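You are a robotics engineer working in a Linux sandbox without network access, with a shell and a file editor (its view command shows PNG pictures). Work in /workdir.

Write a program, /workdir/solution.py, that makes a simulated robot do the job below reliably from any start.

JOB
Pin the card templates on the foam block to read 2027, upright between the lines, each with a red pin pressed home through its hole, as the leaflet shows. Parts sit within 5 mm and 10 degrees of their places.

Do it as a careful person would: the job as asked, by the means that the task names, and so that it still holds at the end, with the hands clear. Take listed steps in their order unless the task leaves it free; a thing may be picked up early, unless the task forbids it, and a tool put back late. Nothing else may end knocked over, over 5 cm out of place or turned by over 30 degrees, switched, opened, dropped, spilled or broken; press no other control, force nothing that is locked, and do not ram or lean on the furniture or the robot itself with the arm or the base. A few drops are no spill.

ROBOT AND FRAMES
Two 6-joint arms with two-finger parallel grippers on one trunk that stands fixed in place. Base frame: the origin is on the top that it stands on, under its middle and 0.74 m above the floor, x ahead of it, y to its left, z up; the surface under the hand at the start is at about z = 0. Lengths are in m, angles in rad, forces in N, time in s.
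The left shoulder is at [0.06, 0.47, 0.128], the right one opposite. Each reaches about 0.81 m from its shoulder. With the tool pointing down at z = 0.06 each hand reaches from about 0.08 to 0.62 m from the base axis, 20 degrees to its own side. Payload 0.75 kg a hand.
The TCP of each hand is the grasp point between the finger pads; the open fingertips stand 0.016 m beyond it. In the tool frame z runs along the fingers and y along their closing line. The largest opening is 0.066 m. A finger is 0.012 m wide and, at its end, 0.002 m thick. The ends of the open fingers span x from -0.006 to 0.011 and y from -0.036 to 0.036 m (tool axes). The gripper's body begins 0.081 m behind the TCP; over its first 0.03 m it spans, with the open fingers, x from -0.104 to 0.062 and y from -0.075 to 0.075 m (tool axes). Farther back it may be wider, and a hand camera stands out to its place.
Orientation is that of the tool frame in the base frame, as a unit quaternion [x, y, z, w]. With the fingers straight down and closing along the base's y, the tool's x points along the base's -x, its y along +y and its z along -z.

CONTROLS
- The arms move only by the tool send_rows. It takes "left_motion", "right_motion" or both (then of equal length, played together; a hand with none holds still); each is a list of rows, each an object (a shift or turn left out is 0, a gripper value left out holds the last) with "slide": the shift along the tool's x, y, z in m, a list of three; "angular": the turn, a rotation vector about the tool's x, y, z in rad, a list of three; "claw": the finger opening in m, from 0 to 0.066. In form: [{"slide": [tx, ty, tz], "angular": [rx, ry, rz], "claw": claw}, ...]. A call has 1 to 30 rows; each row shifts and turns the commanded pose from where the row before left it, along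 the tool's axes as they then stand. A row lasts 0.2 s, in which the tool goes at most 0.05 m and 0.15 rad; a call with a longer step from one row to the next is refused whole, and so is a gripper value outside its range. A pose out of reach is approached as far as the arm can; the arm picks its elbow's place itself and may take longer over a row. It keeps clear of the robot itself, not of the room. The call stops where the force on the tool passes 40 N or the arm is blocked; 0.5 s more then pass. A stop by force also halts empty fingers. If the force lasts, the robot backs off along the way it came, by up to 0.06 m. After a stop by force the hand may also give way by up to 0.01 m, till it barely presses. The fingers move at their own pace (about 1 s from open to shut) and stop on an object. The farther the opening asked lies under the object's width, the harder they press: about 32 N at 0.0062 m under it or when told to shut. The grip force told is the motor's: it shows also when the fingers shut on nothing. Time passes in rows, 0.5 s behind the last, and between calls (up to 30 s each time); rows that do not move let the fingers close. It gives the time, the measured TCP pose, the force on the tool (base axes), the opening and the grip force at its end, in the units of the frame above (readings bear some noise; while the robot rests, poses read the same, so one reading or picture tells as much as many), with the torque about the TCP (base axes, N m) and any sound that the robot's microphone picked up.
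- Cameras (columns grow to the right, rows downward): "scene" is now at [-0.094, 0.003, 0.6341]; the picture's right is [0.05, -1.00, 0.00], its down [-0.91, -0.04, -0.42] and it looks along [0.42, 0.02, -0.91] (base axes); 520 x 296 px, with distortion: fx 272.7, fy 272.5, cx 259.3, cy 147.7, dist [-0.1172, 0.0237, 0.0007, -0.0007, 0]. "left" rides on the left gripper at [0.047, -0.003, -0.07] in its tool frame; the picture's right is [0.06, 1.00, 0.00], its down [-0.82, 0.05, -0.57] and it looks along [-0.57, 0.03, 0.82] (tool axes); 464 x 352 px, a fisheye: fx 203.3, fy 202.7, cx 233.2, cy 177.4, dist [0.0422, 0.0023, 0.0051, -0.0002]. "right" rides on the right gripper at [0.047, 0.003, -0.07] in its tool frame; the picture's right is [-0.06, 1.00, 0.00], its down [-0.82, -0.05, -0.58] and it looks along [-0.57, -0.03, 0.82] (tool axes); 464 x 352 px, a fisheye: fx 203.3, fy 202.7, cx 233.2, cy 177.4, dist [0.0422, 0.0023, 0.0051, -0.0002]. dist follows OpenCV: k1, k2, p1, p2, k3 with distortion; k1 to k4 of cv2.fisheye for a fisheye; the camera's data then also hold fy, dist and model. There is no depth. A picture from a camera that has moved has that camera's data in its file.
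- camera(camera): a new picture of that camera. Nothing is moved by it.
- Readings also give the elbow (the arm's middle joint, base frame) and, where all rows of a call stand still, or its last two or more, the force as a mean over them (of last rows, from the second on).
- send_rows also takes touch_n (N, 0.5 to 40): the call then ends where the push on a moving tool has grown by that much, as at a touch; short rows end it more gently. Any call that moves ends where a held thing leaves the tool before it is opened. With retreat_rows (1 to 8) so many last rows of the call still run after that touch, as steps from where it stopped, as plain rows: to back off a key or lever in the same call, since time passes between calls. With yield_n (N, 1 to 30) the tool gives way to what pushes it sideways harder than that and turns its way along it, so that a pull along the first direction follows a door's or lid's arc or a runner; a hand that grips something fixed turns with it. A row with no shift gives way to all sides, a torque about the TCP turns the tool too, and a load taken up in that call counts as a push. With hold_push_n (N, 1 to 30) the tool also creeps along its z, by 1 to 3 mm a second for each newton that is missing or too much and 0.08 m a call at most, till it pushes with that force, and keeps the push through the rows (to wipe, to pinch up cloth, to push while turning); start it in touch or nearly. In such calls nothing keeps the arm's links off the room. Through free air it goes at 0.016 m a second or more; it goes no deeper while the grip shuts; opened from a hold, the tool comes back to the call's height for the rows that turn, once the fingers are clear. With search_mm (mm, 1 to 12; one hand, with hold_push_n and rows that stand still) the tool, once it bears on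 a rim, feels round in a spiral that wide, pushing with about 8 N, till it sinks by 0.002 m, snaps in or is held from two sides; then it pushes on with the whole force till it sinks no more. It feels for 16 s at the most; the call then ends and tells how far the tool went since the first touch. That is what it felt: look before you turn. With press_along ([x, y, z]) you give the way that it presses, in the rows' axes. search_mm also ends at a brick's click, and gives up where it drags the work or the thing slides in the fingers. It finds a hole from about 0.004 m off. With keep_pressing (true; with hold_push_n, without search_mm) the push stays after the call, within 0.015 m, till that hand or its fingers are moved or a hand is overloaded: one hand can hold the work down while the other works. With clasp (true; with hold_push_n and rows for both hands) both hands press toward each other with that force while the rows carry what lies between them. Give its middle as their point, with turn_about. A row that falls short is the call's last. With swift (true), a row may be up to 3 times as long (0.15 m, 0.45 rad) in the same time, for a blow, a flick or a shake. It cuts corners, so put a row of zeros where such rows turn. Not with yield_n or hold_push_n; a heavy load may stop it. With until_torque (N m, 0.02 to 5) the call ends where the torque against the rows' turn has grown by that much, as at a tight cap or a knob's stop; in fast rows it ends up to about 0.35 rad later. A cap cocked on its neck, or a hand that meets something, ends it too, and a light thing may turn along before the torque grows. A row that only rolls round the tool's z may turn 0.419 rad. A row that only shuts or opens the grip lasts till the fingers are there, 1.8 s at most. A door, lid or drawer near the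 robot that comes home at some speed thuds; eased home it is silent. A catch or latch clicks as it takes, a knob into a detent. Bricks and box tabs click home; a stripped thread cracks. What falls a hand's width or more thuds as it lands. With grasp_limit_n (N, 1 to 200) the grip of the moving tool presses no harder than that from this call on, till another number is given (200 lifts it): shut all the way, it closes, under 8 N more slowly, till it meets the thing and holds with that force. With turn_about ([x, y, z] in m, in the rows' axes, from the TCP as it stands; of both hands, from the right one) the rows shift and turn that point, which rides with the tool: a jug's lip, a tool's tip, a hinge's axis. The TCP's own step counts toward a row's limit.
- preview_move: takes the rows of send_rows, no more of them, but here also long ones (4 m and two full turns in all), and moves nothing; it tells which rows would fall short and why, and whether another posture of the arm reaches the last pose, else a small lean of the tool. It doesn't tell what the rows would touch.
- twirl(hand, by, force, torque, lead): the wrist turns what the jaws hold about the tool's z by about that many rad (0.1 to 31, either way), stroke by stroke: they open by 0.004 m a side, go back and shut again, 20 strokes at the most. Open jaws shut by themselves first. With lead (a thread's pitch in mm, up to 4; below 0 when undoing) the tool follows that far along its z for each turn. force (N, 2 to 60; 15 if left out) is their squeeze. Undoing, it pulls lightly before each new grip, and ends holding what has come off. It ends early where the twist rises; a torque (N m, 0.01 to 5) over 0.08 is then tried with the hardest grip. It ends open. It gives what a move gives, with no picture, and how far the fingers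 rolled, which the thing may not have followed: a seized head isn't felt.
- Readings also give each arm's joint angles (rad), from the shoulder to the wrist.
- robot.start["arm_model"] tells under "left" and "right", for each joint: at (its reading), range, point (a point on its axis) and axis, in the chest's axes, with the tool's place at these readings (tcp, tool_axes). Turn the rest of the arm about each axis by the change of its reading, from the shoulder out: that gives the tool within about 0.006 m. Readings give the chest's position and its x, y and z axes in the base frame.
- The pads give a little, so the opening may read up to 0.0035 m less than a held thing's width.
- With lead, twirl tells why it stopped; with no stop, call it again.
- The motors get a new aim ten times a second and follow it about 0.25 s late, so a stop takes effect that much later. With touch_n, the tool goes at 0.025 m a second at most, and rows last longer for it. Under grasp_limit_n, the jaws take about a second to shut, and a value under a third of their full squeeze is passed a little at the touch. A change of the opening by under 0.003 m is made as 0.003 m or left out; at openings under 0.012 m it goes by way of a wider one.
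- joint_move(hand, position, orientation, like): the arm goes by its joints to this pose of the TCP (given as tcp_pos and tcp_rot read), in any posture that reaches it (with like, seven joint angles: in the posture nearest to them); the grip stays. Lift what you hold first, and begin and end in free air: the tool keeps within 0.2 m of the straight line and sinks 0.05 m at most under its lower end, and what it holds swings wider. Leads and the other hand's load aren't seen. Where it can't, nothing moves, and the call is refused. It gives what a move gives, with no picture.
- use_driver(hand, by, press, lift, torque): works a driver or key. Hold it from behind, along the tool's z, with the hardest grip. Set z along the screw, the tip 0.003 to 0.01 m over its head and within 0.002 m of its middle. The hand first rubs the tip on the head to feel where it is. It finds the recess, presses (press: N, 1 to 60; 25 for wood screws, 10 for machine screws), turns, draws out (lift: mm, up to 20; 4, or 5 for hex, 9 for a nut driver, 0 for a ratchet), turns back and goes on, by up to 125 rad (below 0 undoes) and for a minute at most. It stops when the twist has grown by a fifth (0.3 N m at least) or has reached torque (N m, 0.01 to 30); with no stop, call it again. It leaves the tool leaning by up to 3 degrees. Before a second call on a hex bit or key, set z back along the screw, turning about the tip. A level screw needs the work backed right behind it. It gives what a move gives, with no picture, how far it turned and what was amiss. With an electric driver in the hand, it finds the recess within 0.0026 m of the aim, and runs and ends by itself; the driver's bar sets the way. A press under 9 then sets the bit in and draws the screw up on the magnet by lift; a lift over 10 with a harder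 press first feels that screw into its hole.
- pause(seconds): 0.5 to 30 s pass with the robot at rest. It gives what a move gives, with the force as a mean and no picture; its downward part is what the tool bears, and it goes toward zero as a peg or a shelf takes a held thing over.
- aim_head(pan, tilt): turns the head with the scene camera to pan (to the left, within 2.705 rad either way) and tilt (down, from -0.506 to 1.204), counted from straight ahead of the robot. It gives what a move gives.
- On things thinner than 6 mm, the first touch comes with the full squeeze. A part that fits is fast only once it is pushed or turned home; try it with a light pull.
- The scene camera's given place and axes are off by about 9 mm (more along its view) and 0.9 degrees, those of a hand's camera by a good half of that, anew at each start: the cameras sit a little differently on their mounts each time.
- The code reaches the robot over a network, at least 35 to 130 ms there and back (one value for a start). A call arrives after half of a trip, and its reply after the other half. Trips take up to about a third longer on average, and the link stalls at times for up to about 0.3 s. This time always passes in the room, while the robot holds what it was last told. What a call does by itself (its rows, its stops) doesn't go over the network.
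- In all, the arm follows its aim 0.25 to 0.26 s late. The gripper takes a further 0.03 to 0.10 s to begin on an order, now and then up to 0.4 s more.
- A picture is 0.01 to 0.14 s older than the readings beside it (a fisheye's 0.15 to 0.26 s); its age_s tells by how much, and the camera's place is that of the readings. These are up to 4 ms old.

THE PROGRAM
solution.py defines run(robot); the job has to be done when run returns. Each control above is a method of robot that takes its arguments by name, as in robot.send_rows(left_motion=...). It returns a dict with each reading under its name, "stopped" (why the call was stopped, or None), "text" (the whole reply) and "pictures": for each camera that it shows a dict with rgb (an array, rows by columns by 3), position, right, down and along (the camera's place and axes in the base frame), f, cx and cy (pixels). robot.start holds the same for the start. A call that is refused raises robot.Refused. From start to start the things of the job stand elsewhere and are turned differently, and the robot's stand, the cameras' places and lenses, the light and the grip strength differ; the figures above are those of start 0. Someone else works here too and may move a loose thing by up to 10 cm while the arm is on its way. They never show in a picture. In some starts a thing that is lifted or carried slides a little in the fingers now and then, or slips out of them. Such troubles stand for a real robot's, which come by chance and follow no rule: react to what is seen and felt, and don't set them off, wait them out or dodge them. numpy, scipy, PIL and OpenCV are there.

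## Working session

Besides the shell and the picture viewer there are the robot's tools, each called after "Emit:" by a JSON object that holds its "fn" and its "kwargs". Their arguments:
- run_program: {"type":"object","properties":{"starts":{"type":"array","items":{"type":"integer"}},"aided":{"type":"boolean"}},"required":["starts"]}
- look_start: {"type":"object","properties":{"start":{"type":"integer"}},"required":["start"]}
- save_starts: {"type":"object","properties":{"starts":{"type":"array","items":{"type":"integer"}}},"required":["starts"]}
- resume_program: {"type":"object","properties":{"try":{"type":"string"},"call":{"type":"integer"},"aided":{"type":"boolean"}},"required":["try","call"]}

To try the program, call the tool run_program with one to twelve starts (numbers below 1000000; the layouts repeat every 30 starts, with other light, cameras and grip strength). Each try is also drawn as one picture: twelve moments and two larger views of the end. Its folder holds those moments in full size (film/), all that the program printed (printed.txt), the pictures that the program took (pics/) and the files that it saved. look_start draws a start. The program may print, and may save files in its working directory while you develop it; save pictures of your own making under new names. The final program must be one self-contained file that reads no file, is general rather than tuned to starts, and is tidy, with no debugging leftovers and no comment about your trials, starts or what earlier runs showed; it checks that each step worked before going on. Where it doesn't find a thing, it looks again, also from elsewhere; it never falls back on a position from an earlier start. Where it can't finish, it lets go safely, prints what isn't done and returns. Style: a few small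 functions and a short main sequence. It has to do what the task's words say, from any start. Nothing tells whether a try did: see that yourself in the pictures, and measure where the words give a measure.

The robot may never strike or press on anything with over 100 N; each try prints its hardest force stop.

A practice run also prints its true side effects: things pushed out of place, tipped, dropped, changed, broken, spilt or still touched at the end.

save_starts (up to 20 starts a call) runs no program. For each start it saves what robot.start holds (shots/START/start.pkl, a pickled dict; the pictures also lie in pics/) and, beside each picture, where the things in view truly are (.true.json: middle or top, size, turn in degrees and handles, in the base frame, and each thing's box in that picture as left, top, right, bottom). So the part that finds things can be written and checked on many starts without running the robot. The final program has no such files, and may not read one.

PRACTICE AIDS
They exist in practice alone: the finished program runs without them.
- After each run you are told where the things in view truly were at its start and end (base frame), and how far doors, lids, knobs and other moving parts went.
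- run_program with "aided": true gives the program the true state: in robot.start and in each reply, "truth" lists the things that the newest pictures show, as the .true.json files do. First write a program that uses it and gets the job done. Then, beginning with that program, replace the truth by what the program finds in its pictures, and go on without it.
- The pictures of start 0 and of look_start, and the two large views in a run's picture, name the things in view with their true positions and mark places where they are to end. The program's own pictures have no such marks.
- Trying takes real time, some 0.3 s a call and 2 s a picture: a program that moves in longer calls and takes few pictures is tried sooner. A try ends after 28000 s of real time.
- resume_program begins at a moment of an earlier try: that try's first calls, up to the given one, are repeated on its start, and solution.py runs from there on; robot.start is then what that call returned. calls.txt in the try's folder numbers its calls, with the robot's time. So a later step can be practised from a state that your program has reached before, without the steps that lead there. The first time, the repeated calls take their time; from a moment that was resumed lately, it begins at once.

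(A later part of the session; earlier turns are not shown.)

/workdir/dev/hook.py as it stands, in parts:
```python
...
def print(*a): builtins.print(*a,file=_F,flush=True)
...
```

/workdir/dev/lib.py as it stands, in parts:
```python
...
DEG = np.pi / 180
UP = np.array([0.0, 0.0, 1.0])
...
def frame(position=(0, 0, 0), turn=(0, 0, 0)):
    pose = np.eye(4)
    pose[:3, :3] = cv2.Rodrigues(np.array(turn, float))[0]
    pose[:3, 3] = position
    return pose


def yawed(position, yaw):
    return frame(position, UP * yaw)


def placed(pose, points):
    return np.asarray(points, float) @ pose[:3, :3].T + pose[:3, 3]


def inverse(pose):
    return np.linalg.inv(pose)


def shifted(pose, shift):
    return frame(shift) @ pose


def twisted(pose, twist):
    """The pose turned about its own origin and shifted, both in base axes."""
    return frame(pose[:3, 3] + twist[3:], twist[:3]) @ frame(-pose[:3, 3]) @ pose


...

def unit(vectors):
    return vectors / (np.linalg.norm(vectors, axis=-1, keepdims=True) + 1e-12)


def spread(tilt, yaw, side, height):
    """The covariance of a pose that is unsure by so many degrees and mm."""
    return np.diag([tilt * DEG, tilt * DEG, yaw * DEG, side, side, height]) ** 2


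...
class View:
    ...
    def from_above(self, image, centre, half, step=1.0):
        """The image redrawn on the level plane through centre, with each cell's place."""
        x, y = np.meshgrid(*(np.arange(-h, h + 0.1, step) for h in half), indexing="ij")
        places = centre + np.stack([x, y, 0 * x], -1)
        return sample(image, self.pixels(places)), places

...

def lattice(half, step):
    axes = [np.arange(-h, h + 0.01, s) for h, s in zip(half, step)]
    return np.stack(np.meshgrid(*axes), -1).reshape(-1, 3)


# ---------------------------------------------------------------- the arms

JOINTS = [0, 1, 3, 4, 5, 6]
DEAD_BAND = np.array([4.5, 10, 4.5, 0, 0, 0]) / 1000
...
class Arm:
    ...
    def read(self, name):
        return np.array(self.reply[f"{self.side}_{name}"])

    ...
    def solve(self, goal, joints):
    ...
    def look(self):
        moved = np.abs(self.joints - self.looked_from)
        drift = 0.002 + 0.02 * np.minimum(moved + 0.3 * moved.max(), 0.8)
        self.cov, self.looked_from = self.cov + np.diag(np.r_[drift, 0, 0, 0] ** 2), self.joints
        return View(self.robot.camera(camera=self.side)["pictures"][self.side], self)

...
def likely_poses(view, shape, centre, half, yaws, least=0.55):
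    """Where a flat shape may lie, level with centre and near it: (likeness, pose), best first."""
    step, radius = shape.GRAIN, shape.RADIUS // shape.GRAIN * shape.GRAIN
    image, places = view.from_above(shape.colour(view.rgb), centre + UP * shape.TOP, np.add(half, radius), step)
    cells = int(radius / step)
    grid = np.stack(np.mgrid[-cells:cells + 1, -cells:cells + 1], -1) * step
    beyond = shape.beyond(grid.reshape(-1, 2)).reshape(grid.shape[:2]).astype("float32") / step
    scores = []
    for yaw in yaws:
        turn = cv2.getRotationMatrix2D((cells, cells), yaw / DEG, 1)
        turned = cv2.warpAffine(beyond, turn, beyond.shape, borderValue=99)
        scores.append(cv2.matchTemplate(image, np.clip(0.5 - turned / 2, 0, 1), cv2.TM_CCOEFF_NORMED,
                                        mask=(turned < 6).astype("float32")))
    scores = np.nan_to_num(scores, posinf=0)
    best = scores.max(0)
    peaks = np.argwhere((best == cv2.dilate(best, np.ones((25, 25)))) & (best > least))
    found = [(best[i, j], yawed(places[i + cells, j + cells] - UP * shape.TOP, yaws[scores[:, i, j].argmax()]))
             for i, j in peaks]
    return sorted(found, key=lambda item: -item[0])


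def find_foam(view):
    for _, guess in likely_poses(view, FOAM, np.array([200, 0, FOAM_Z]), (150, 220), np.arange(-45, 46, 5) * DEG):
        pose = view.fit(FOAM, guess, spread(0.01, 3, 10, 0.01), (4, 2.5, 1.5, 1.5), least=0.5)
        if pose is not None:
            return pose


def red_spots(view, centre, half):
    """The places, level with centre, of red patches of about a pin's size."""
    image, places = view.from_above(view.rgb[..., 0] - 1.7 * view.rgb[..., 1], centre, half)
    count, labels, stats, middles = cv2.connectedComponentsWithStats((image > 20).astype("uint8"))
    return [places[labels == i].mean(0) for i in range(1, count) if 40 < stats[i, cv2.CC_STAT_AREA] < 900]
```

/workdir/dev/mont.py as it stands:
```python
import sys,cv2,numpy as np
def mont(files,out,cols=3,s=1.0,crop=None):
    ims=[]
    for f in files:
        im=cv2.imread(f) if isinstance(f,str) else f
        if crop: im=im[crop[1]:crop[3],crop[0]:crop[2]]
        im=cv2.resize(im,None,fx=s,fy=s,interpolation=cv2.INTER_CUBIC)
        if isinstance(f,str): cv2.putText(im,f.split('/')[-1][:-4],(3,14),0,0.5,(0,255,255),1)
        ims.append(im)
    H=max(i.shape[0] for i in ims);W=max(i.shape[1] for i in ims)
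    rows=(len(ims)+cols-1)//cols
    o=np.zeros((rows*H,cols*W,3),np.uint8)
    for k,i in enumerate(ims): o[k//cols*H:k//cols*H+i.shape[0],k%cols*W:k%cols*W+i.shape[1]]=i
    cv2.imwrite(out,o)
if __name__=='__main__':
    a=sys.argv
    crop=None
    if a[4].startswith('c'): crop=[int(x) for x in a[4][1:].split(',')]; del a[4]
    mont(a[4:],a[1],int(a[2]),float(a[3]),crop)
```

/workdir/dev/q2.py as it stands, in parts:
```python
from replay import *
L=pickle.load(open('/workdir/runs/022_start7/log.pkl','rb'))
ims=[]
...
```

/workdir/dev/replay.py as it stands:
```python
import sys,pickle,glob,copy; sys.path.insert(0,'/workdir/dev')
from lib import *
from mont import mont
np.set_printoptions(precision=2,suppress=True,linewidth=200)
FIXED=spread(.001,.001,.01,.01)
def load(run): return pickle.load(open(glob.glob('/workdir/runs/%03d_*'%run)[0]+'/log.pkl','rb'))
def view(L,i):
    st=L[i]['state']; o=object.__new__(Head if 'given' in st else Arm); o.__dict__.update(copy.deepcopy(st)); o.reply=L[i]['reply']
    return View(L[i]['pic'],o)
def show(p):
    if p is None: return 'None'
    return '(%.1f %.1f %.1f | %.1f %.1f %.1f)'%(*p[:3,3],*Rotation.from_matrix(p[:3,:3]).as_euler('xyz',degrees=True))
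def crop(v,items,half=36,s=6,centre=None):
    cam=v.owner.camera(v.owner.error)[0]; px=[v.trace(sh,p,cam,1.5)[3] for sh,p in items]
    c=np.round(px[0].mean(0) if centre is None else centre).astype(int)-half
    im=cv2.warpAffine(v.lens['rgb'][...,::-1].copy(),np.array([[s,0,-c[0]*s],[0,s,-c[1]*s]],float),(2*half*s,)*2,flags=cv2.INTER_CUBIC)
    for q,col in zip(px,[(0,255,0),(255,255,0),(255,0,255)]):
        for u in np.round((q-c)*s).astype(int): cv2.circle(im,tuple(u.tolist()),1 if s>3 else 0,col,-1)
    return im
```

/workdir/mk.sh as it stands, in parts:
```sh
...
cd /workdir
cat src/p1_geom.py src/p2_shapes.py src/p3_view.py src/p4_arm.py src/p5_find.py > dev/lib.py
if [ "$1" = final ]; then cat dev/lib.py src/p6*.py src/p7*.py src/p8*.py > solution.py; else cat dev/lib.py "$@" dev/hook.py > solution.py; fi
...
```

View /workdir/v/a.png

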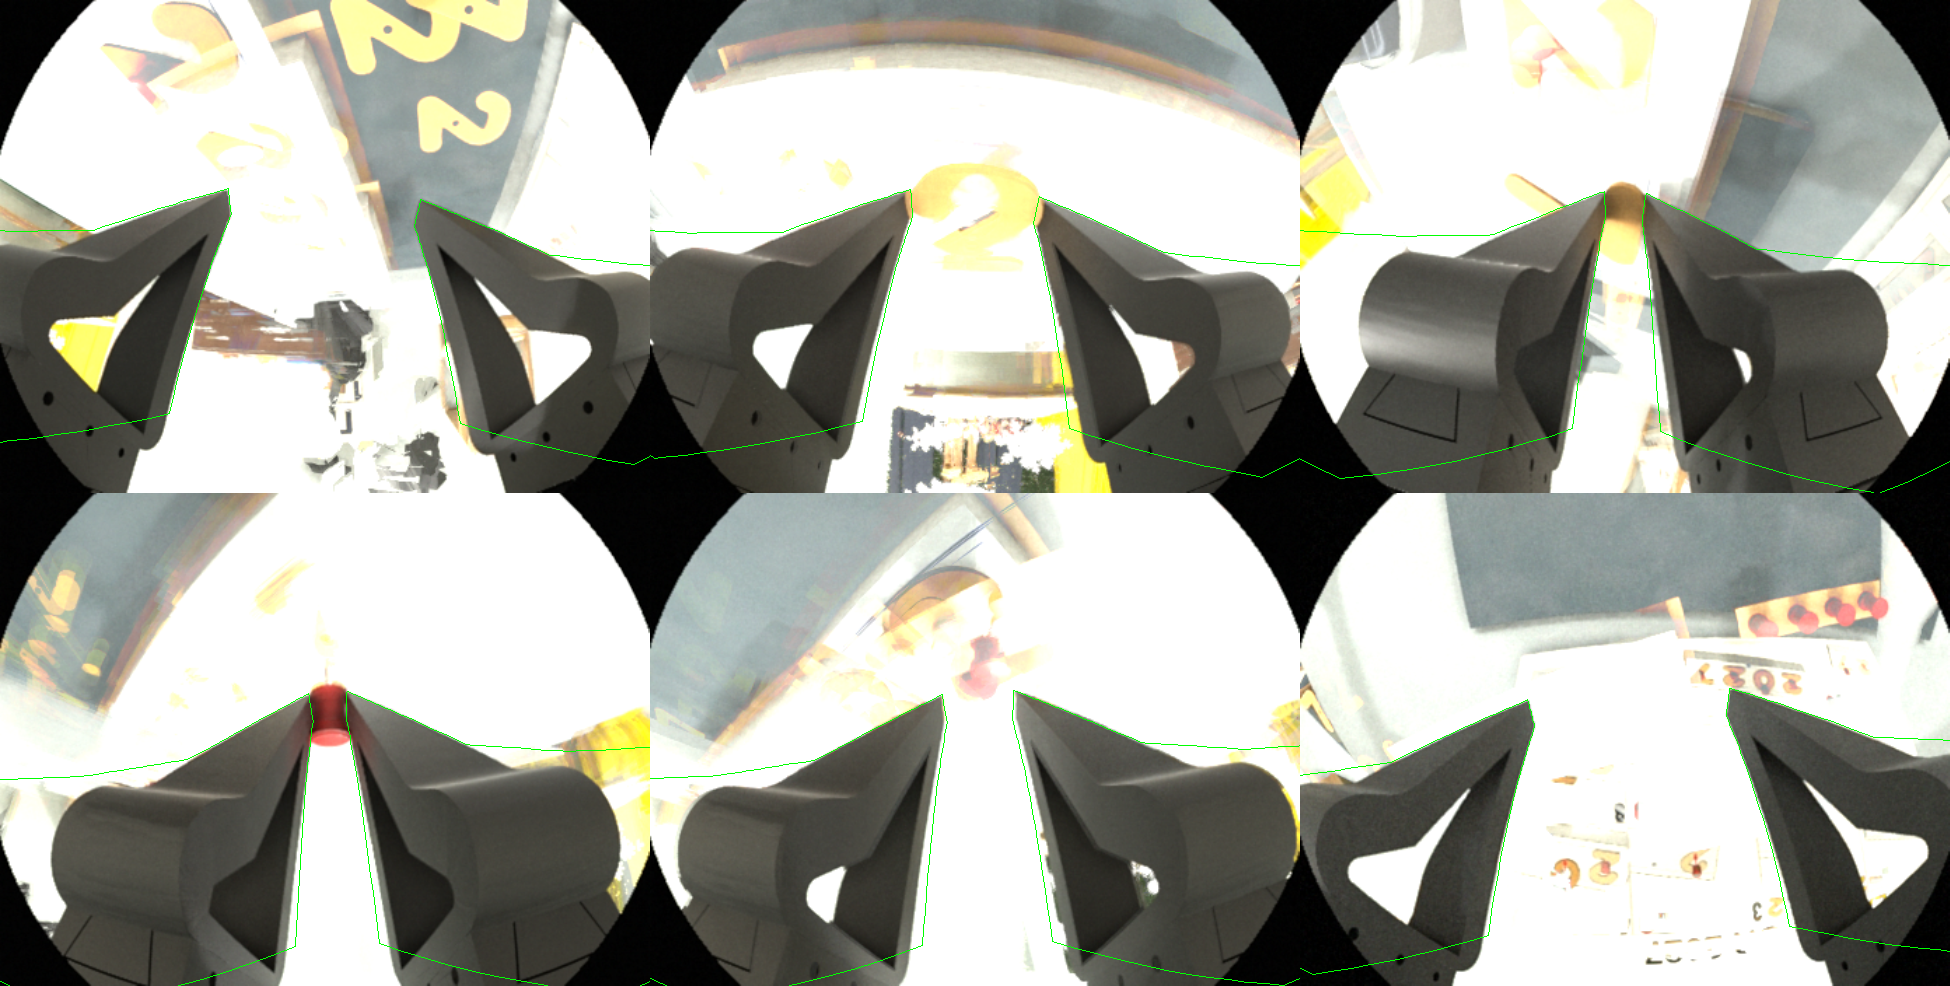

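```bash
cd /workdir/dev; cat > q3.py <<'E'
from replay import *
L=pickle.load(open('/workdir/runs/022_start7/log.pkl','rb'))
foam=L[0]['fits'][0][-1]; print(show(foam))
idx=[i for i,l in enumerate(L) if l['fits'] and l['fits'][0][0]=='7' and l['state'].get('side')=='left'][:6]
print(idx)
out=[]
def top(i,c,half,z,s=3):
    v=view(L,i); v.owner.error=L[i+1]['state']['error'] if L[i+1]['state'].get('side')==L[i]['state'].get('side') and 'side' in L[i]['state'] else v.owner.error
    im=np.stack([v.from_above(v.rgb[...,k],np.r_[placed(foam,[*c,0])[:2],z],half,1/s)[0] for k in (2,1,0)],-1)[::-1,::-1]
    im=np.clip(im*1.5,0,255).astype('uint8').copy()
    for x in range(-300,300,20):
        r=int((c[0]+half[0]-x)*s); cv2.line(im,(0,r),(8,r),(0,255,0)); cv2.putText(im,str(x),(10,r+4),0,.4,(0,255,0))
        r=int((c[1]+half[1]-x)*s); cv2.line(im,(r,0),(r,8),(0,255,0)); cv2.putText(im,str(x),(r-12,20),0,.4,(0,255,0))
    return im
v=view(L,len(L)-1)
pins=[i for i,l in enumerate(L) if l['fits'] and l['fits'][0][0]=='Pin' and l['state'].get('side')=='right']
a=top(idx[0],(60,215),(95,85),18); b=top(idx[4],(60,215),(95,85),18); c=top(pins[-5],(20,-200),(95,85),28)
cv2.imwrite('/workdir/v/a.png',np.hstack([a,b,c]))
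E
python3 q3.py | cut -c1-220
```

```text
(137.7 -9.4 53.0 | -0.0 0.0 0.7)
[85, 86, 87, 88, 89]
```

View /workdir/v/a.png

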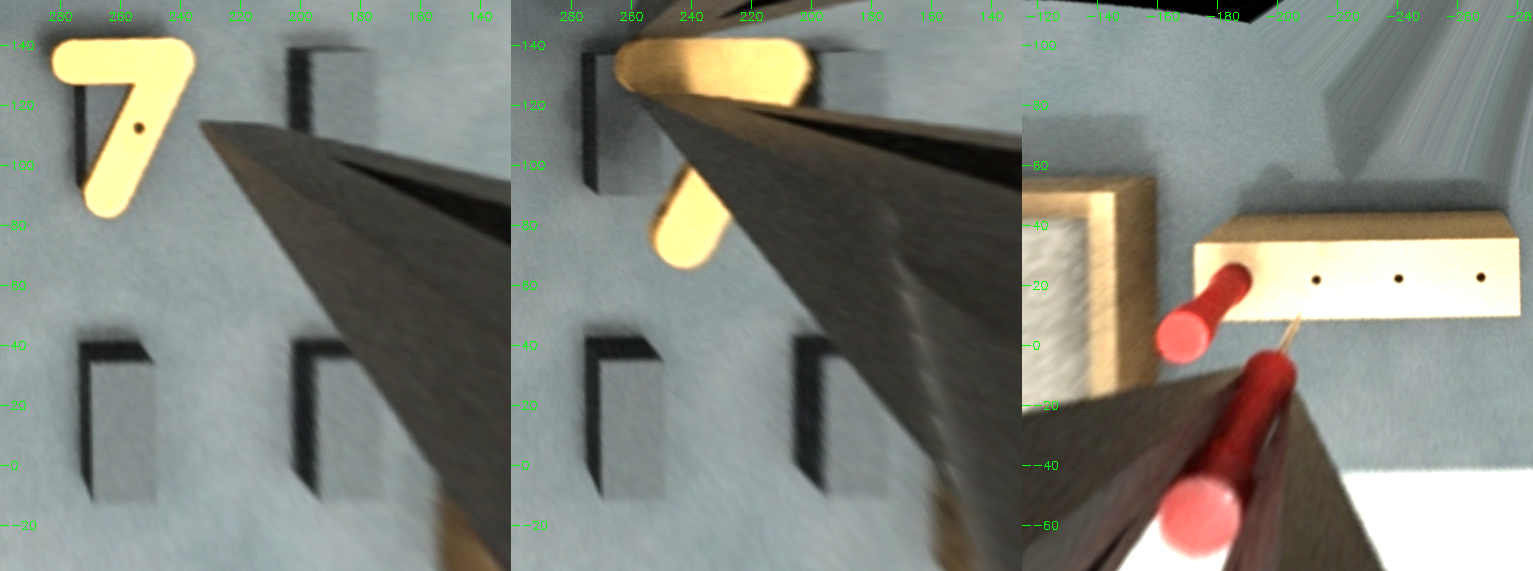

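```bash
cd /workdir; mkdir -p old && cp -r src old/src_x4 && cp dev/hook.py old/hook_x4.py
python3 - <<'E'
import re
def sub(path, old, new, count=1):
    s=open(path).read(); assert old in s, (path, old); open(path,'w').write(s.replace(old,new,count))
p='src/p1_geom.py'
sub(p,'''def twisted(pose''','''def raised(pose, height):
    return shifted(pose, UP * height)


def twisted(pose''')
sub(p,'''def unit(vectors)''','''def distance(one, other):
    """How far apart two points are, seen from above."""
    return np.hypot(*(one[:2] - other[:2]))


def unit(vectors)''')
open(p,'a').write('''

def lattice(half, step):
    """The points of a grid round the origin, the nearest first."""
    axes = [np.arange(-h, h + 0.01, s) for h, s in zip(half, step)]
    points = np.stack(np.meshgrid(*axes), -1).reshape(-1, len(axes))
    return points[np.argsort(np.linalg.norm(points, axis=1), kind="stable")]
''')
E
cat > src/p2_shapes.py <<'E'


# ---------------------------------------------------------------- the kit

BOARD_Z, REST_Z, RAIL_Z, FOAM_Z = 11.0, 18.0, 28.0, 53.0
HOLDER = np.array([22.0, -228.0])
BOXES = [(62, 0, 135, 300, BOARD_Z), (0, 0, 52, 147, RAIL_Z), (0, 0, 42, 132, FOAM_Z),
         (*HOLDER, 13, 54, RAIL_Z), (320, 0, 100, 240, 100),
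         *[(x, y, 23, 10, REST_Z) for x in (10, 114) for y in (182, 258)]]
HOLES = np.array([[-6, 94.5, 0], [22, 31.5, 0], [-6, -31.5, 0], [0, -99.5, 0]])
SLOTS = np.array([[0, 94.5, 0], [0, 31.5, 0], [0, -31.5, 0], [0, -94.5, 0]])


def line_points(start, end, count):
    """Points along a straight edge, each with the edge's direction."""
    start, end = np.array(start, float), np.array(end, float)
    points = start + np.linspace(0.08, 0.92, count)[:, None] * (end - start)
    return np.c_[points, np.tile(unit(end - start), (count, 1))]


def ring_points(centre, radius, count):
    angle = np.arange(count) * 2 * np.pi / count
    out = np.c_[np.cos(angle), np.sin(angle), 0 * angle]
    return np.c_[centre + radius * out, np.cross(UP, out)]


def outward(edges, eye):
    """Points and normals of edges that run anticlockwise round a thing, as seen from the eye."""
    return edges[:, :3], unit(np.cross(edges[:, :3] - eye, edges[:, 3:]))


class Shape:
    """A thing with an outline; colour() gives an image in which it is brighter than its ground."""
    GRAIN, RADIUS, MASKED = 1.0, 40, True

    def dark_lines(self, eye, reach):
        return np.zeros((0, 3)), np.zeros((0, 3))


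class Foam(Shape):
    """The block with the cards pinned on it, from the middle of its top: x up the digits."""
    HALF, TOP, RADIUS, GRAIN = np.array([42.0, 132.0]), 0.0, 160, 3.0

    def __init__(self):
        x, y = self.HALF
        corners = [(x, -y, 0), (x, y, 0), (-x, y, 0), (-x, -y, 0), (x, -y, 0)]
        self.rim = np.vstack([line_points(a, b, count) for a, b, count
                              in zip(corners, corners[1:], (60, 30, 60, 30))])
        self.lines = np.vstack([line_points((x, -145, 0), (x, 145, 0), 70) for x in (-30, 30)])
        self.rings = [ring_points(hole, 4.05, 16) for hole in HOLES]
        self.cards = []

    def beyond(self, points):
        return (np.abs(points) - self.HALF).max(1)

    @staticmethod
    def colour(rgb):
        return rgb.min(axis=2)

    def outline(self, eye):
        parts = [outward(self.rim, eye)]
        for card, pose in self.cards:
            points, normals = card.outline(placed(inverse(pose), eye))
            parts.append((placed(pose, points[::5]), -normals[::5] @ pose[:3, :3].T))
        return [np.vstack(part) for part in zip(*parts)]

    def dark_lines(self, eye, reach):
        rings = self.rings[len(self.cards):] if reach <= 2 and eye[2] < 160 else []
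        return outward(np.vstack([self.lines, *rings])[:None if reach <= 5 else 0], eye)


class Card(Shape):
    """A digit, from the middle of its underside: a round-ended stroke along a path.

    A grip is a point, the heading along which the fingers stand, and the width between them.
    """
    TOP, STROKE, SQUEEZE, GRIP_HEIGHT = 2.0, 7.0, 10, -3.0

    def __init__(self, name, path, hole, grips):
        self.name, self.path, self.hole, self.grips = name, np.array(path, float), np.array(hole), grips
        grid = np.stack(np.meshgrid(np.arange(-32, 32), np.arange(-26, 26)), -1).reshape(-1, 2) + 0.01
        away = self.from_path(grid)
        near = np.abs(np.linalg.norm(away, axis=1) - self.STROKE) < 0.4
        normals = unit(away[near])
        points = grid[near] - away[near] + self.STROKE * normals
        free = self.beyond(points + 2 * normals) > 1.7
        self.points, self.normals = (np.c_[a[free], np.zeros(free.sum())] for a in (points, normals))

    def from_path(self, points):
        """The vector to each point from the nearest point of the stroke's middle line."""
        start, step = self.path[:-1], np.diff(self.path, axis=0)
        away = points[:, None] - start
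        away -= np.clip((away * step).sum(2) / (step * step).sum(1), 0, 1)[..., None] * step
        return away[np.arange(len(points)), np.linalg.norm(away, axis=2).argmin(1)]

    def beyond(self, points):
        return np.linalg.norm(self.from_path(points), axis=1) - self.STROKE

    @staticmethod
    def colour(rgb):
        return rgb[..., 0] - rgb[..., 2]

    def outline(self, eye):
        wall_shows = ((eye - self.points) * self.normals).sum(1) > 0
        points = self.points + np.where(wall_shows, 0.65, 1.0)[:, None] * self.TOP * UP
        return outward(np.c_[points, np.cross(UP, self.normals)], eye)


class Pin(Shape):
    """A push pin's head up to some height, from the pin's point, z toward the head."""
    PROFILE = np.array([[15.0, 6.2], [18.0, 6.2], [19.0, 4.9], [29.3, 4.9], [29.4, 6.5], [31.6, 6.5]])
    MIDDLE, SQUEEZE, MASKED, name = 23.3, 200, False, "pin"

    def __init__(self, height=np.inf):
        self.height = height

    def covers(self, eye, points):
        """Whether the sight lines through these points meet the head."""
        rays = points[:, None] + unit(points - eye)[:, None] * np.arange(-24, 24.1, 0.3)[:, None]
        radius = np.interp(rays[..., 2], *self.PROFILE.T, left=-1, right=-1)
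        return (np.hypot(rays[..., 0], rays[..., 1]) < radius).any(1)

    @staticmethod
    def flanks(eye, radius, low, high):
        swing = np.arccos(min(radius / (np.hypot(*eye[:2]) + 1e-9), 1))
        feet = [placed(yawed(0, np.arctan2(eye[1], eye[0]) + turn), [radius, 0, 0]) for turn in (swing, -swing)]
        return np.vstack([line_points(foot + UP * a, foot + UP * b, int(high - low))
                          for foot, (a, b) in zip(feet, [(low, high), (high, low)])])

    @staticmethod
    def colour(rgb):
        return rgb[..., 0] - 1.5 * rgb[..., 1]

    def outline(self, eye):
        edges = [ring_points(UP * height, radius, 40) for height, radius in self.PROFILE[[0, 1, 4, 5]]]
        edges += [self.flanks(eye, radius, low, high)
                  for (low, radius), (high, _) in self.PROFILE.reshape(3, 2, 2)]
        points, normals = outward(np.vstack(edges), eye)
        ahead, behind = (self.covers(eye, points + step * normals) for step in (0.35, -0.35))
        normals[ahead] *= -1
        keep = (ahead != behind) & ~self.covers(eye, points + 1.2 * normals) & (points[:, 2] <= self.height)
        return points[keep], normals[keep]


class Needle(Pin):
    """The part of a pin's needle that shows past the head."""

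    @staticmethod
    def colour(rgb):
        return -rgb[..., 0]

    def outline(self, eye):
        edges = np.vstack([self.flanks(eye, 0.95, low, low + 10.5) for low in (3, 3.5)])
        return outward(edges[~self.covers(eye, edges[:, :3] + UP)], eye)


class LyingPin(Pin):
    """A pin on its side, from the ground under the middle of its head, x toward its point."""
    AXIS = frame((Pin.MIDDLE, 0, 6.35), (0, -90 * DEG, 0))
    GRIP_HEIGHT, grips, points = 1.0, [((0, 0), 0, 12)], np.array([[8.0, 0, 0], [-8, 0, 0]])

    def outline(self, eye):
        points, normals = super().outline(placed(inverse(self.AXIS), eye))
        return placed(self.AXIS, points), normals @ self.AXIS[:3, :3].T


class Fingers(Shape):
    """The fingers in the tool frame, as the hand's camera sees them."""
    BORDER = np.array([[32, 90, -75], [25, 35, -44], [18, 20, -27], [12.2, 7.7, 0.4], [8.84, 0.53, 16.8],
                       [-0.87, 0, 15.6], [-7.6, 1.74, -4.25], [-22, 3, -48], [-30, 4, -100], [-30, 90, -120]])
    MASKED = False

    def __init__(self, opening):
        self.borders = [(self.BORDER + [0, opening / 2, 0]) * [1, side, 1] for side in (1, -1)]
        self.edges = np.vstack([line_points(a, b, count) for c in (self.borders[0][3:7], self.borders[1][6:2:-1])
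                                for a, b, count in zip(c, c[1:], (14, 8, 14))])

    @staticmethod
    def colour(rgb):
        return -np.minimum(rgb.max(axis=2), 150)

    def outline(self, eye):
        return outward(self.edges, eye)


ROUND = np.linspace(0, 2 * np.pi, 41)
TWO = Card("2", [(13, 15), (19.4, 10.7), (21.8, 7.1), (22.6, -0.4), (20.8, -9.4), (17.5, -13.6),
                 (12.5, -15), (7.1, -13.4), (-22, 16), (-22, -16)], (-6, 0, 0),
           [((12.7, 0), 0, 44), ((0, 0), 90, 58.6), ((-1, -5.2), -45, 14), ((-22, -12), 90, 14)])
NOUGHT = Card("0", np.c_[22 * np.cos(ROUND), 15.4 * np.sin(ROUND)], (22, 0, 0),
              [((0, 0), 0, 44.8), ((0, 0), 90, 58), ((12.6, 12.6), -26, 14), ((12.6, -12.6), 26, 14)])
SEVEN = Card("7", [(22, 16), (22, -16), (-22, 6)], (0, -5, 0),
             [((22, 11), 90, 14), ((-4, -3), -26.6, 14), ((22, 0), 0, 46)])
DIGITS = [TWO, NOUGHT, TWO, SEVEN]
PIN, FLANGE, NEEDLE, LYING_PIN = Pin(), Pin(18), Needle(), LyingPin()
E
cat > src/p3_view.py <<'E'


# ---------------------------------------------------------------- pictures

FINE, COARSE = (4, 2.5, 1.5, 1.5), (9, 6, 4, 2.5, 2, 1.5)
KNOWN = spread(0.001, 0.001, 0.01, 0.01)


def sample(image, pixels):
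    return map_coordinates(image, [pixels[..., 1], pixels[..., 0]], order=1, cval=np.nan)


def picture_pose(picture):
    axes = np.array([picture["right"], picture["down"], picture["along"]], float).T
    return frame(1000 * np.array(picture["position"]), Rotation.from_matrix(axes).as_rotvec())


def shifts(half, step):
    """Level twists on a grid, from which to start a fit."""
    return np.pad(lattice(half, (step, step)), ((0, 0), (3, 1)))


def find_edges(image, pixels, across, is_line, reach):
    """How far outward of each pixel the edge or dark line lies, and whether there is one."""
    steps = np.arange(-reach - 2.5, reach + 2.6, 0.5)
    cut = sample(image, pixels[:, None] + steps[:, None] * unit(across)[:, None])
    edge = (cut[:, 1:-7] + cut[:, 2:-6] + cut[:, 3:-5] - cut[:, 5:-3] - cut[:, 6:-2] - cut[:, 7:-1]) / 3
    sides = cut[:, :-8], cut[:, 8:]
    line = (sides[0] + sides[1]) / 2 - cut[:, 4:-4]
    steps, response = steps[4:-4], np.where(is_line[:, None], line, edge)
    rows = np.arange(len(pixels))
    best = np.nan_to_num(response * (1 - 0.3 * (steps / reach) ** 2))[:, 1:-1].argmax(1) + 1
    a, b, c = (response[rows, best + i] for i in (-1, 0, 1))
    offset = steps[best] + 0.5 * np.clip((c - a) / np.maximum(2 * (2 * b - a - c), 1e-6), -1, 1)
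    seen = np.isfinite(offset)
    strong = np.percentile(b[seen & ~is_line], 85) if (seen & ~is_line).any() else 0
    even = np.abs(sides[0] - sides[1])[rows, best] < 0.8 * b
    return np.nan_to_num(offset), seen, seen & np.where(is_line, even & (b > 8), b > max(0.3 * strong, 12))


class Head:
    """The scene camera: its given pose, and what is known of the error in that."""

    def __init__(self, picture):
        self.given = picture_pose(picture)
        self.error, self.cov = np.zeros(6), spread(1, 1, 9, 15)

    def camera(self, error):
        return twisted(self.given, error), np.eye(6)


class View:
    """A picture, with the head or arm that carries its camera."""

    def __init__(self, picture, owner):
        self.lens, self.owner, self.rgb = picture, owner, picture["rgb"].astype("float32")
        self.hidden = np.zeros(self.rgb.shape[:2], "uint8")

    @property
    def camera(self):
        return self.owner.camera(self.owner.error)[0]

    def hide(self, borders, camera):
        """Leave out what lies within these borders or outside the lens's circle."""
        self.hidden[:] = 1
        cv2.circle(self.hidden, (int(self.lens["cx"]), int(self.lens["cy"])), self.hidden.shape[1] // 2 - 5, 0, -1)
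        for border in borders:
            points = np.linspace(border, np.roll(border, -1, 0), 8, axis=1).reshape(-1, 3)
            cv2.fillPoly(self.hidden, [self.pixels(points, camera).round().astype("int32")], 1)
        self.hidden = cv2.dilate(self.hidden, np.ones((3, 3)))

    def image(self, shape):
        return np.where(self.hidden * shape.MASKED, np.nan, shape.colour(self.rgb))

    def pixels(self, points, camera=None):
        x, y, z = np.moveaxis(placed(inverse(self.camera if camera is None else camera), points), -1, 0)
        k, radius = self.lens["dist"], np.hypot(x, y) + 1e-9
        if self.lens["model"] == "fisheye":
            angle = np.arctan2(radius, z)
            scale = angle * np.polyval([*k[::-1], 1], np.minimum(angle ** 2, 2)) / radius
            u, v = x * scale, y * scale
        else:
            x, y = x / z, y / z
            r2 = np.minimum(x * x + y * y, 2)
            scale = np.polyval([k[4], k[1], k[0], 1], r2)
            u = x * scale + 2 * k[2] * x * y + k[3] * (r2 + 2 * x * x)
            v = y * scale + 2 * k[3] * x * y + k[2] * (r2 + 2 * y * y)
        return np.stack([self.lens["f"] * u + self.lens["cx"], self.lens["fy"] * v + self.lens["cy"]], -1)

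    def from_above(self, image, centre, half, step=1.0):
        """The image redrawn on the level plane through centre, with each cell's place."""
        x, y = np.meshgrid(*(np.arange(-h, h + 0.1, step) for h in half), indexing="ij")
        places = centre + np.stack([x, y, 0 * x], -1)
        return np.nan_to_num(sample(image, self.pixels(places))), places

    def behind(self, point, height):
        """The place at this height that shows where the point does."""
        ray = point - self.camera[:3, 3]
        return point + ray * (height - point[2]) / ray[2]

    def trace(self, shape, pose, camera, reach):
        """The shape as it would show: points, normals, which are lines, pixels, pixels per mm outward."""
        eye = placed(inverse(pose), camera[:3, 3])
        edges, lines = shape.outline(eye), shape.dark_lines(eye, reach)
        points, normals = (np.vstack(part) for part in zip(edges, lines))
        points, normals = placed(pose, points), normals @ pose[:3, :3].T
        pixels = self.pixels(points, camera)
        across = 10 * (self.pixels(points + 0.1 * normals, camera) - pixels)
        return points, normals, np.arange(len(points)) >= len(edges[0]), pixels, across

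    def settle(self, shape, guess, prior, change, reaches, held):
        """Draw an outline onto the edges near it; change holds the twist, the camera's error and the blur."""
        image = self.image(shape)
        for reach in reaches:
            pose = twisted(guess, change[:6])
            camera, basis = self.owner.camera(self.owner.error + change[6:-1])
            points, normals, is_line, pixels, across = self.trace(shape, pose, camera, reach)
            offset, seen, found = find_edges(image, pixels, across, is_line, reach)
            by_pose, by_camera = (np.c_[np.cross(points - origin[:3, 3], normals), normals]
                                  * np.linalg.norm(across, axis=1)[:, None] for origin in (pose, camera))
            slope = np.c_[by_pose, -by_camera @ basis * (not held), ~is_line]
            wanted = offset + slope[:, :-1] @ change[:-1]
            for scale in np.linspace(0.6, 0.2, 5) * reach:
                weight = found / (1 + ((wanted - slope @ change) / scale) ** 2) / (0.35 * reach) ** 2
                information = prior + slope.T @ (slope * weight[:, None])
                change = np.linalg.solve(information, slope.T @ (weight * wanted))
        matched, surprise = (found & (np.abs(wanted - slope @ change) < 0.7)).sum(), change @ prior @ change
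        match = matched / max(seen.sum(), len(seen) / 5, 12) * (surprise < 60)
        return matched - surprise / 2, match, change, information

    def fit(self, shape, guess, doubt, reaches=FINE, starts=np.zeros((1, 6)), least=0.5, held=False):
        """Fit a shape's outline and return its pose, or None if too little of it is there.

        The camera's error is refined in the same go, unless the thing moves with the camera.
        """
        owner = self.owner
        prior = np.linalg.inv(block_diag(doubt, owner.cov, [[0.2 ** 2]]))
        tries = [self.settle(shape, guess, prior, np.pad(start, (0, len(prior) - 6)), reaches, held)
                 for start in starts]
        _, self.match, change, information = max(tries, key=lambda result: result[0])
        if self.match < least:
            return None
        cov = np.linalg.inv(information)
        self.doubt, owner.cov, owner.error = cov[:6, :6], cov[6:-1, 6:-1], owner.error + change[6:-1]
        return twisted(guess, change[:6])

    def slide(self, shape, guess, moves):
        """The guess, moved to where the shape's outline has the most contrast."""
        image = self.image(shape)
        points, _, _, _, across = self.trace(shape, guess, self.camera, np.inf)
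        pixels, step = self.pixels(points + moves[:, None]), 2.5 * unit(across)
        contrast = np.nan_to_num(sample(image, pixels - step) - sample(image, pixels + step))
        return shifted(guess, moves[np.clip(contrast, -50, 50).mean(1).argmax()])
E
python3 - <<'E'
def sub(path, old, new, count=1):
    s=open(path).read(); assert old in s, (path, old); open(path,'w').write(s.replace(old,new,count))
p='/workdir/src/p5_find.py'
s=open(p).read()
s=s[:s.index('def find_foam')]
s=s.replace('shape.colour(view.rgb), centre','view.image(shape), centre')
s+='''def red_spots(view, centre, half):
    """The places, level with centre, of red patches of about a pin's size."""
    image, places = view.from_above(view.rgb[..., 0] - 1.7 * view.rgb[..., 1], centre, half)
    count, labels, stats, _ = cv2.connectedComponentsWithStats((image > 20).astype("uint8"))
    return [places[labels == i].mean(0) for i in range(1, count) if 40 < stats[i, cv2.CC_STAT_AREA] < 900]
'''
open(p,'w').write('\n'+s)
p='/workdir/src/p4_arm.py'
sub(p,'''        return View(self.robot.camera(camera=self.side)["pictures"][self.side], self)''',
'''        view = View(self.robot.camera(camera=self.side)["pictures"][self.side], self)
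        view.hide(Fingers(self.opening).borders, self.mount)
        return view''')
s=open(p).read(); open(p,'w').write('\n'+s)
E
cat src/p1_geom.py src/p2_shapes.py src/p3_view.py src/p4_arm.py src/p5_find.py > dev/lib.py
cd dev; cat > q4.py <<'E'
from replay import *
import time,sys
def refilter(d):
    L=pickle.load(open(d+'/log.pkl','rb')); foam=L[0]['fits'][0][-1]
    if foam is None: return
    tf=[np.array(t['centre'])*1000 for t in L[0]['truth'] if 'block' in t['name']][0]; tf[2]=53
    block=Foam(); st={}; ms=[]; mc=[]; out=[]
    for i,l in enumerate(L):
        side=l['state'].get('side')
        if not side or not l['fits'] or l['fits'][0][0]=='Fingers': continue
        v=view(L,i); arm=v.owner; first=side not in st
        arm.mount=[x for x in L if x['state'].get('side')==side][-1]['state']['mount']
        if not first:
            e,c,j=st[side]; moved=np.abs(arm.joints-j); drift=0.002+0.02*np.minimum(moved+0.3*moved.max(),0.8)
            arm.error,arm.cov=e,c+np.diag(np.r_[drift,0,0,0]**2)
        v.hide(Fingers(arm.opening).borders,arm.mount)
        for name,guess,doubt,a,k,r in l['fits']:
            if name=='Foam':
                res=v.fit(block,foam,KNOWN,(14,10)+COARSE[1:],shifts((30,30),15)) if first else v.fit(block,foam,KNOWN,COARSE,shifts((0,16),8),least=.3)
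                ms.append((v.match,i))
                if first: out.append('orient %.2f'%v.match)
            elif name in '207' and not k.get('held'):
                card={'2':TWO,'0':NOUGHT,'7':SEVEN}[name]
                onfoam=guess[2,3]>50
                res=v.fit(card,guess,doubt if not onfoam else spread(.1,4,6,.1),COARSE,shifts((8,16),8) if onfoam and side=='left' else shifts((0,0),1),least=.3); mc.append((v.match,i))
                if res is not None and onfoam and side=='left' and L[i-1]['fits'][-1][0]==name and not L[i-1]['fits'][-1][4].get('held'):
                    rel=(inverse(foam)@res); tr=min([np.array(t['centre'])*1000-tf for t in l['truth'] if 'card' in t['name']],key=lambda p:distance(p,rel[:3,3]))
                    out.append('%s %s old %s'%(name,np.round(rel[:2,3]-tr[:2],1),np.round((inverse(foam)@r)[:2,3]-tr[:2],1))); pend=(card,rel)
                    if len(block.cards)<4 and 0: block.cards.append(pend)
            elif name=='Pin' and not k.get('held') and guess[2,3]<20:
                v.fit(PIN,guess,doubt,*a,least=.3)
            elif name=='Pin' and not k.get('held') and side=='left': block.cards.append(pend)
        st[side]=arm.error,arm.cov,arm.joints
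    print(d[-11:],'; '.join(out)); print('   foam',' '.join('%.2f@%d'%m for m in sorted(ms)[:4]),'med %.2f'%np.median([m[0] for m in ms]),' card',' '.join('%.2f@%d'%m for m in sorted(mc)[:4]),'med %.2f'%np.median([m[0] for m in mc]),flush=True)
from multiprocessing import Pool
Pool(4).map(refilter,sorted(glob.glob('/workdir/runs/02[12]_*')),1)
E
nproc; time OMP_NUM_THREADS=1 python3 q4.py
```

```text
2
022_start10 orient 0.80; orient 0.76; 2 [ 0.2 -0.1] old [ 0.2 -0.1]; 0 [0.3 1. ] old [0.3 0.7]; 2 [0.1 2. ] old [0.1 0.6]
   foam 0.43@28 0.45@30 0.49@32 0.50@26 med 0.67  card 0.80@55 0.84@53 0.90@51 0.91@81 med 0.98
/021_start1 orient 0.83; orient 0.86; 2 [0.1 0.9] old [0.1 0.9]; 0 [0.4 0.9] old [0.4 0.7]; 2 [0.5 1. ] old [ 0.6 -0.1]; 7 [0.9 0.9] old [ 1.  -0.1]
   foam 0.42@28 0.43@32 0.45@30 0.46@26 med 0.66  card 0.81@55 0.85@107 0.85@51 0.87@29 med 0.97
/021_start4 orient 0.83; orient 0.88; 2 [-0.  -0.1] old [-0.  -0.1]; 0 [0.5 0.2] old [0.6 0.1]; 2 [0.3 1.5] old [0.4 0.1]; 7 [0.6 0.7] old [ 0.7 -0.6]
   foam 0.51@28 0.52@30 0.54@26 0.55@32 med 0.69  card 0.86@29 0.86@55 0.86@81 0.88@27 med 0.97
/021_start2 orient 0.83; orient 0.90; 2 [0.1 0. ] old [0.1 0.1]; 0 [-0.5  0.4] old [-0.5 -0.1]; 2 [0.7 2.4] old [0.8 0.9]; 7 [0.6 1.5] old [0.7 0.4]
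   foam 0.49@30 0.50@28 0.50@26 0.51@32 med 0.67  card 0.80@53 0.84@55 0.89@107 0.90@81 med 0.98
022_start12 orient 0.81; orient 0.87; 2 [ 0.4 -0.2] old [ 0.4 -0. ]; 0 [0.6 2. ] old [0.5 0.3]; 2 [0.3 3.6] old [ 0.4 -0.1]; 7 [-0.1  3.4] old [0.2 0.2]
   foam 0.16@93 0.24@94 0.25@92 0.28@91 med 0.64  card 0.30@107 0.32@105 0.35@103 0.80@55 med 0.98
022_start14 orient 0.76; orient 0.88; 2 [ 0.1 -0.1] old [ 0.1 -0.1]; 0 [0.9 1.2] old [0.9 1.1]; 2 [0.4 1.2] old [0.5 0.4]; 7 [-0.3  1.3] old [-0.3  0.7]
   foam 0.25@23 0.40@28 0.46@30 0.48@26 med 0.63  card 0.85@53 0.85@51 0.87@105 0.88@92 med 0.96
022_start13 orient 0.84; orient 0.89; 2 [0.1 0.6] old [0.1 0.5]; 0 [0.2 1.3] old [0.2 1. ]; 2 [-0.3  1.3] old [-0.3  0.7]; 7 [-0.4  0.2] old [-0.4 -0.4]
   foam 0.46@26 0.51@28 0.52@30 0.55@18 med 0.69  card 0.86@53 0.86@55 0.89@107 0.90@27 med 0.98
/022_start5 orient 0.70; orient 0.86; 2 [ 0.3 -0.1] old [ 0.3 -0.2]; 0 [0.5 0.1] old [ 0.5 -0. ]; 2 [0.8 0.4] old [ 0.9 -0.2]; 7 [0.5 0.6] old [ 0.6 -0.1]
   foam 0.44@28 0.48@32 0.49@30 0.49@26 med 0.66  card 0.88@29 0.89@27 0.89@53 0.89@55 med 0.96
/022_start6 orient 0.80; orient 0.78; 0 [ 0.6 -0.5] old [ 0.6 -0.5]; 2 [0.9 0.9] old [1.  0.2]; 7 [1.1 1.3] old [  1.2 -13.3]
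   foam 0.53@67 0.53@31 0.54@68 0.54@29 med 0.68  card 0.28@80 0.28@78 0.28@82 0.82@30 med 0.99
/022_start7 orient 0.83; orient 0.77; 2 [0.5 0.7] old [0.5 0.7]; 0 [-0.4  1.5] old [-0.3  0.9]; 2 [-0.7  1.9] old [-0.7  0. ]; 7 [0.2 2.3] old [ 0.3 -0.4]
   foam 0.20@94 0.26@90 0.26@93 0.28@91 med 0.66  card 0.86@55 0.87@53 0.89@79 0.90@29 med 0.98
/022_start8 orient 0.85; orient 0.88; 2 [ 0.3 -0.1] old [ 0.3 -0.1]; 0 [-0.2  0.8] old [-0.2  0.2]; 2 [0.8 1.6] old [0.8 0.4]; 7 [0.3 0.7] old [ 0.5 -0.2]
   foam 0.20@90 0.21@94 0.23@93 0.25@91 med 0.70  card 0.87@55 0.87@53 0.88@107 0.89@77 med 0.96
/022_start9 orient 0.81; orient 0.89; 2 [-0.3  0.6] old [-0.3  0.6]; 0 [-0.   0.7] old [0.  0.7]; 2 [0.3 0.3] old [ 0.3 -0.2]; 7 [0.3 0.3] old [0.3 0.2]
   foam 0.56@89 0.58@30 0.58@90 0.58@64 med 0.66  card 0.82@53 0.89@79 0.90@105 0.90@55 med 0.97
real	0m37.057s
user	1m12.292s
sys	0m0.546s
```

```bash
cd /workdir/dev; sed -i 's/block.cards.append(pend)$/pass/' q4.py; OMP_NUM_THREADS=1 python3 q4.py | cut -c1-190; python3 mont.py /workdir/v/a.png 3 0.6 ../runs/022_start8/v090.jpg ../runs/022_start12/v093.jpg ../runs/022_start14/v023.jpg ../runs/022_start10/v028.jpg ../runs/022_start7/v094.jpg ../runs/022_start7/v096.jpg
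```

```text
022_start10 orient 0.80; orient 0.76; 2 [ 0.2 -0.1] old [ 0.2 -0.1]; 0 [0.3 0.6] old [0.3 0.7]; 2 [0.  0.7] old [0.1 0.6]
   foam 0.43@28 0.45@30 0.49@52 0.49@58 med 0.65  card 0.80@55 0.84@53 0.90@51 0.92@81 med 0.98
/021_start2 orient 0.83; orient 0.90; 2 [0.1 0. ] old [0.1 0.1]; 0 [-0.5 -0. ] old [-0.5 -0.1]; 2 [0.8 0.9] old [0.8 0.9]; 7 [0.7 0.5] old [0.7 0.4]
   foam 0.47@58 0.49@30 0.50@28 0.50@26 med 0.64  card 0.80@53 0.84@55 0.89@107 0.91@103 med 0.98
/021_start4 orient 0.83; orient 0.88; 2 [-0.  -0.1] old [-0.  -0.1]; 0 [0.6 0.2] old [0.6 0.1]; 2 [0.4 0.1] old [0.4 0.1]; 7 [ 0.6 -0.6] old [ 0.7 -0.6]
   foam 0.51@28 0.52@30 0.54@65 0.54@54 med 0.67  card 0.86@29 0.87@55 0.88@81 0.88@27 med 0.97
/021_start1 orient 0.83; orient 0.86; 2 [0.1 0.9] old [0.1 0.9]; 0 [0.4 0.7] old [0.4 0.7]; 2 [ 0.6 -0. ] old [ 0.6 -0.1]; 7 [ 1.  -0.2] old [ 1.  -0.1]
   foam 0.42@28 0.43@32 0.45@30 0.46@26 med 0.62  card 0.81@55 0.85@107 0.85@51 0.87@29 med 0.97
022_start12 orient 0.81; orient 0.87; 2 [ 0.4 -0.2] old [ 0.4 -0. ]; 0 [0.5 0.3] old [0.5 0.3]; 2 [ 0.4 -0.3] old [ 0.4 -0.1]; 7 [0.3 0.1] old [0.2 0.2]
   foam 0.47@28 0.47@30 0.49@67 0.49@58 med 0.61  card 0.80@55 0.89@107 0.90@27 0.90@81 med 0.97
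022_start13 orient 0.84; orient 0.89; 2 [0.1 0.6] old [0.1 0.5]; 0 [0.2 1. ] old [0.2 1. ]; 2 [-0.3  0.8] old [-0.3  0.7]; 7 [-0.3 -0.3] old [-0.4 -0.4]
   foam 0.46@26 0.51@28 0.52@65 0.52@30 med 0.65  card 0.86@55 0.87@53 0.89@107 0.90@27 med 0.98
022_start14 orient 0.76; orient 0.88; 2 [ 0.1 -0.1] old [ 0.1 -0.1]; 0 [0.9 1.2] old [0.9 1.1]; 2 [0.5 0.5] old [0.5 0.4]; 7 [-0.3  0.4] old [-0.3  0.7]
   foam 0.25@23 0.40@28 0.46@30 0.48@26 med 0.62  card 0.85@53 0.85@51 0.86@92 0.87@105 med 0.96
/022_start5 orient 0.70; orient 0.86; 2 [ 0.3 -0.1] old [ 0.3 -0.2]; 0 [ 0.5 -0. ] old [ 0.5 -0. ]; 2 [ 0.9 -0.3] old [ 0.9 -0.2]; 7 [ 0.6 -0.1] old [ 0.6 -0.1]
   foam 0.44@28 0.48@32 0.49@30 0.49@26 med 0.63  card 0.88@29 0.89@79 0.89@27 0.89@53 med 0.96
/022_start6 orient 0.80; orient 0.78; 0 [ 0.6 -0.5] old [ 0.6 -0.5]; 2 [0.9 0.1] old [1.  0.2]; 7 [1.2 0.6] old [  1.2 -13.3]
   foam 0.53@31 0.54@29 0.54@66 0.55@33 med 0.67  card 0.25@78 0.29@80 0.30@82 0.82@30 med 0.98
/022_start7 orient 0.83; orient 0.77; 2 [0.5 0.7] old [0.5 0.7]; 0 [-0.3  1. ] old [-0.3  0.9]; 2 [-0.7  0. ] old [-0.7  0. ]; 7 [0.2 0.5] old [ 0.3 -0.4]
   foam 0.41@28 0.44@30 0.45@26 0.45@18 med 0.62  card 0.86@53 0.87@55 0.90@29 0.91@27 med 0.97
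/022_start9 orient 0.81; orient 0.89; 2 [-0.3  0.6] old [-0.3  0.6]; 0 [0.  0.8] old [0.  0.7]; 2 [ 0.3 -0.2] old [ 0.3 -0.2]; 7 [0.3 0.1] old [0.3 0.2]
   foam 0.53@65 0.55@64 0.57@63 0.57@66 med 0.65  card 0.82@53 0.89@105 0.90@55 0.90@79 med 0.97
/022_start8 orient 0.85; orient 0.88; 2 [ 0.3 -0.1] old [ 0.3 -0.1]; 0 [-0.1  0.3] old [-0.2  0.2]; 2 [0.8 0.4] old [0.8 0.4]; 7 [ 0.4 -0.3] old [ 0.5 -0.2]
   foam 0.54@66 0.54@65 0.54@30 0.56@67 med 0.66  card 0.87@53 0.87@55 0.88@107 0.88@88 med 0.95
```

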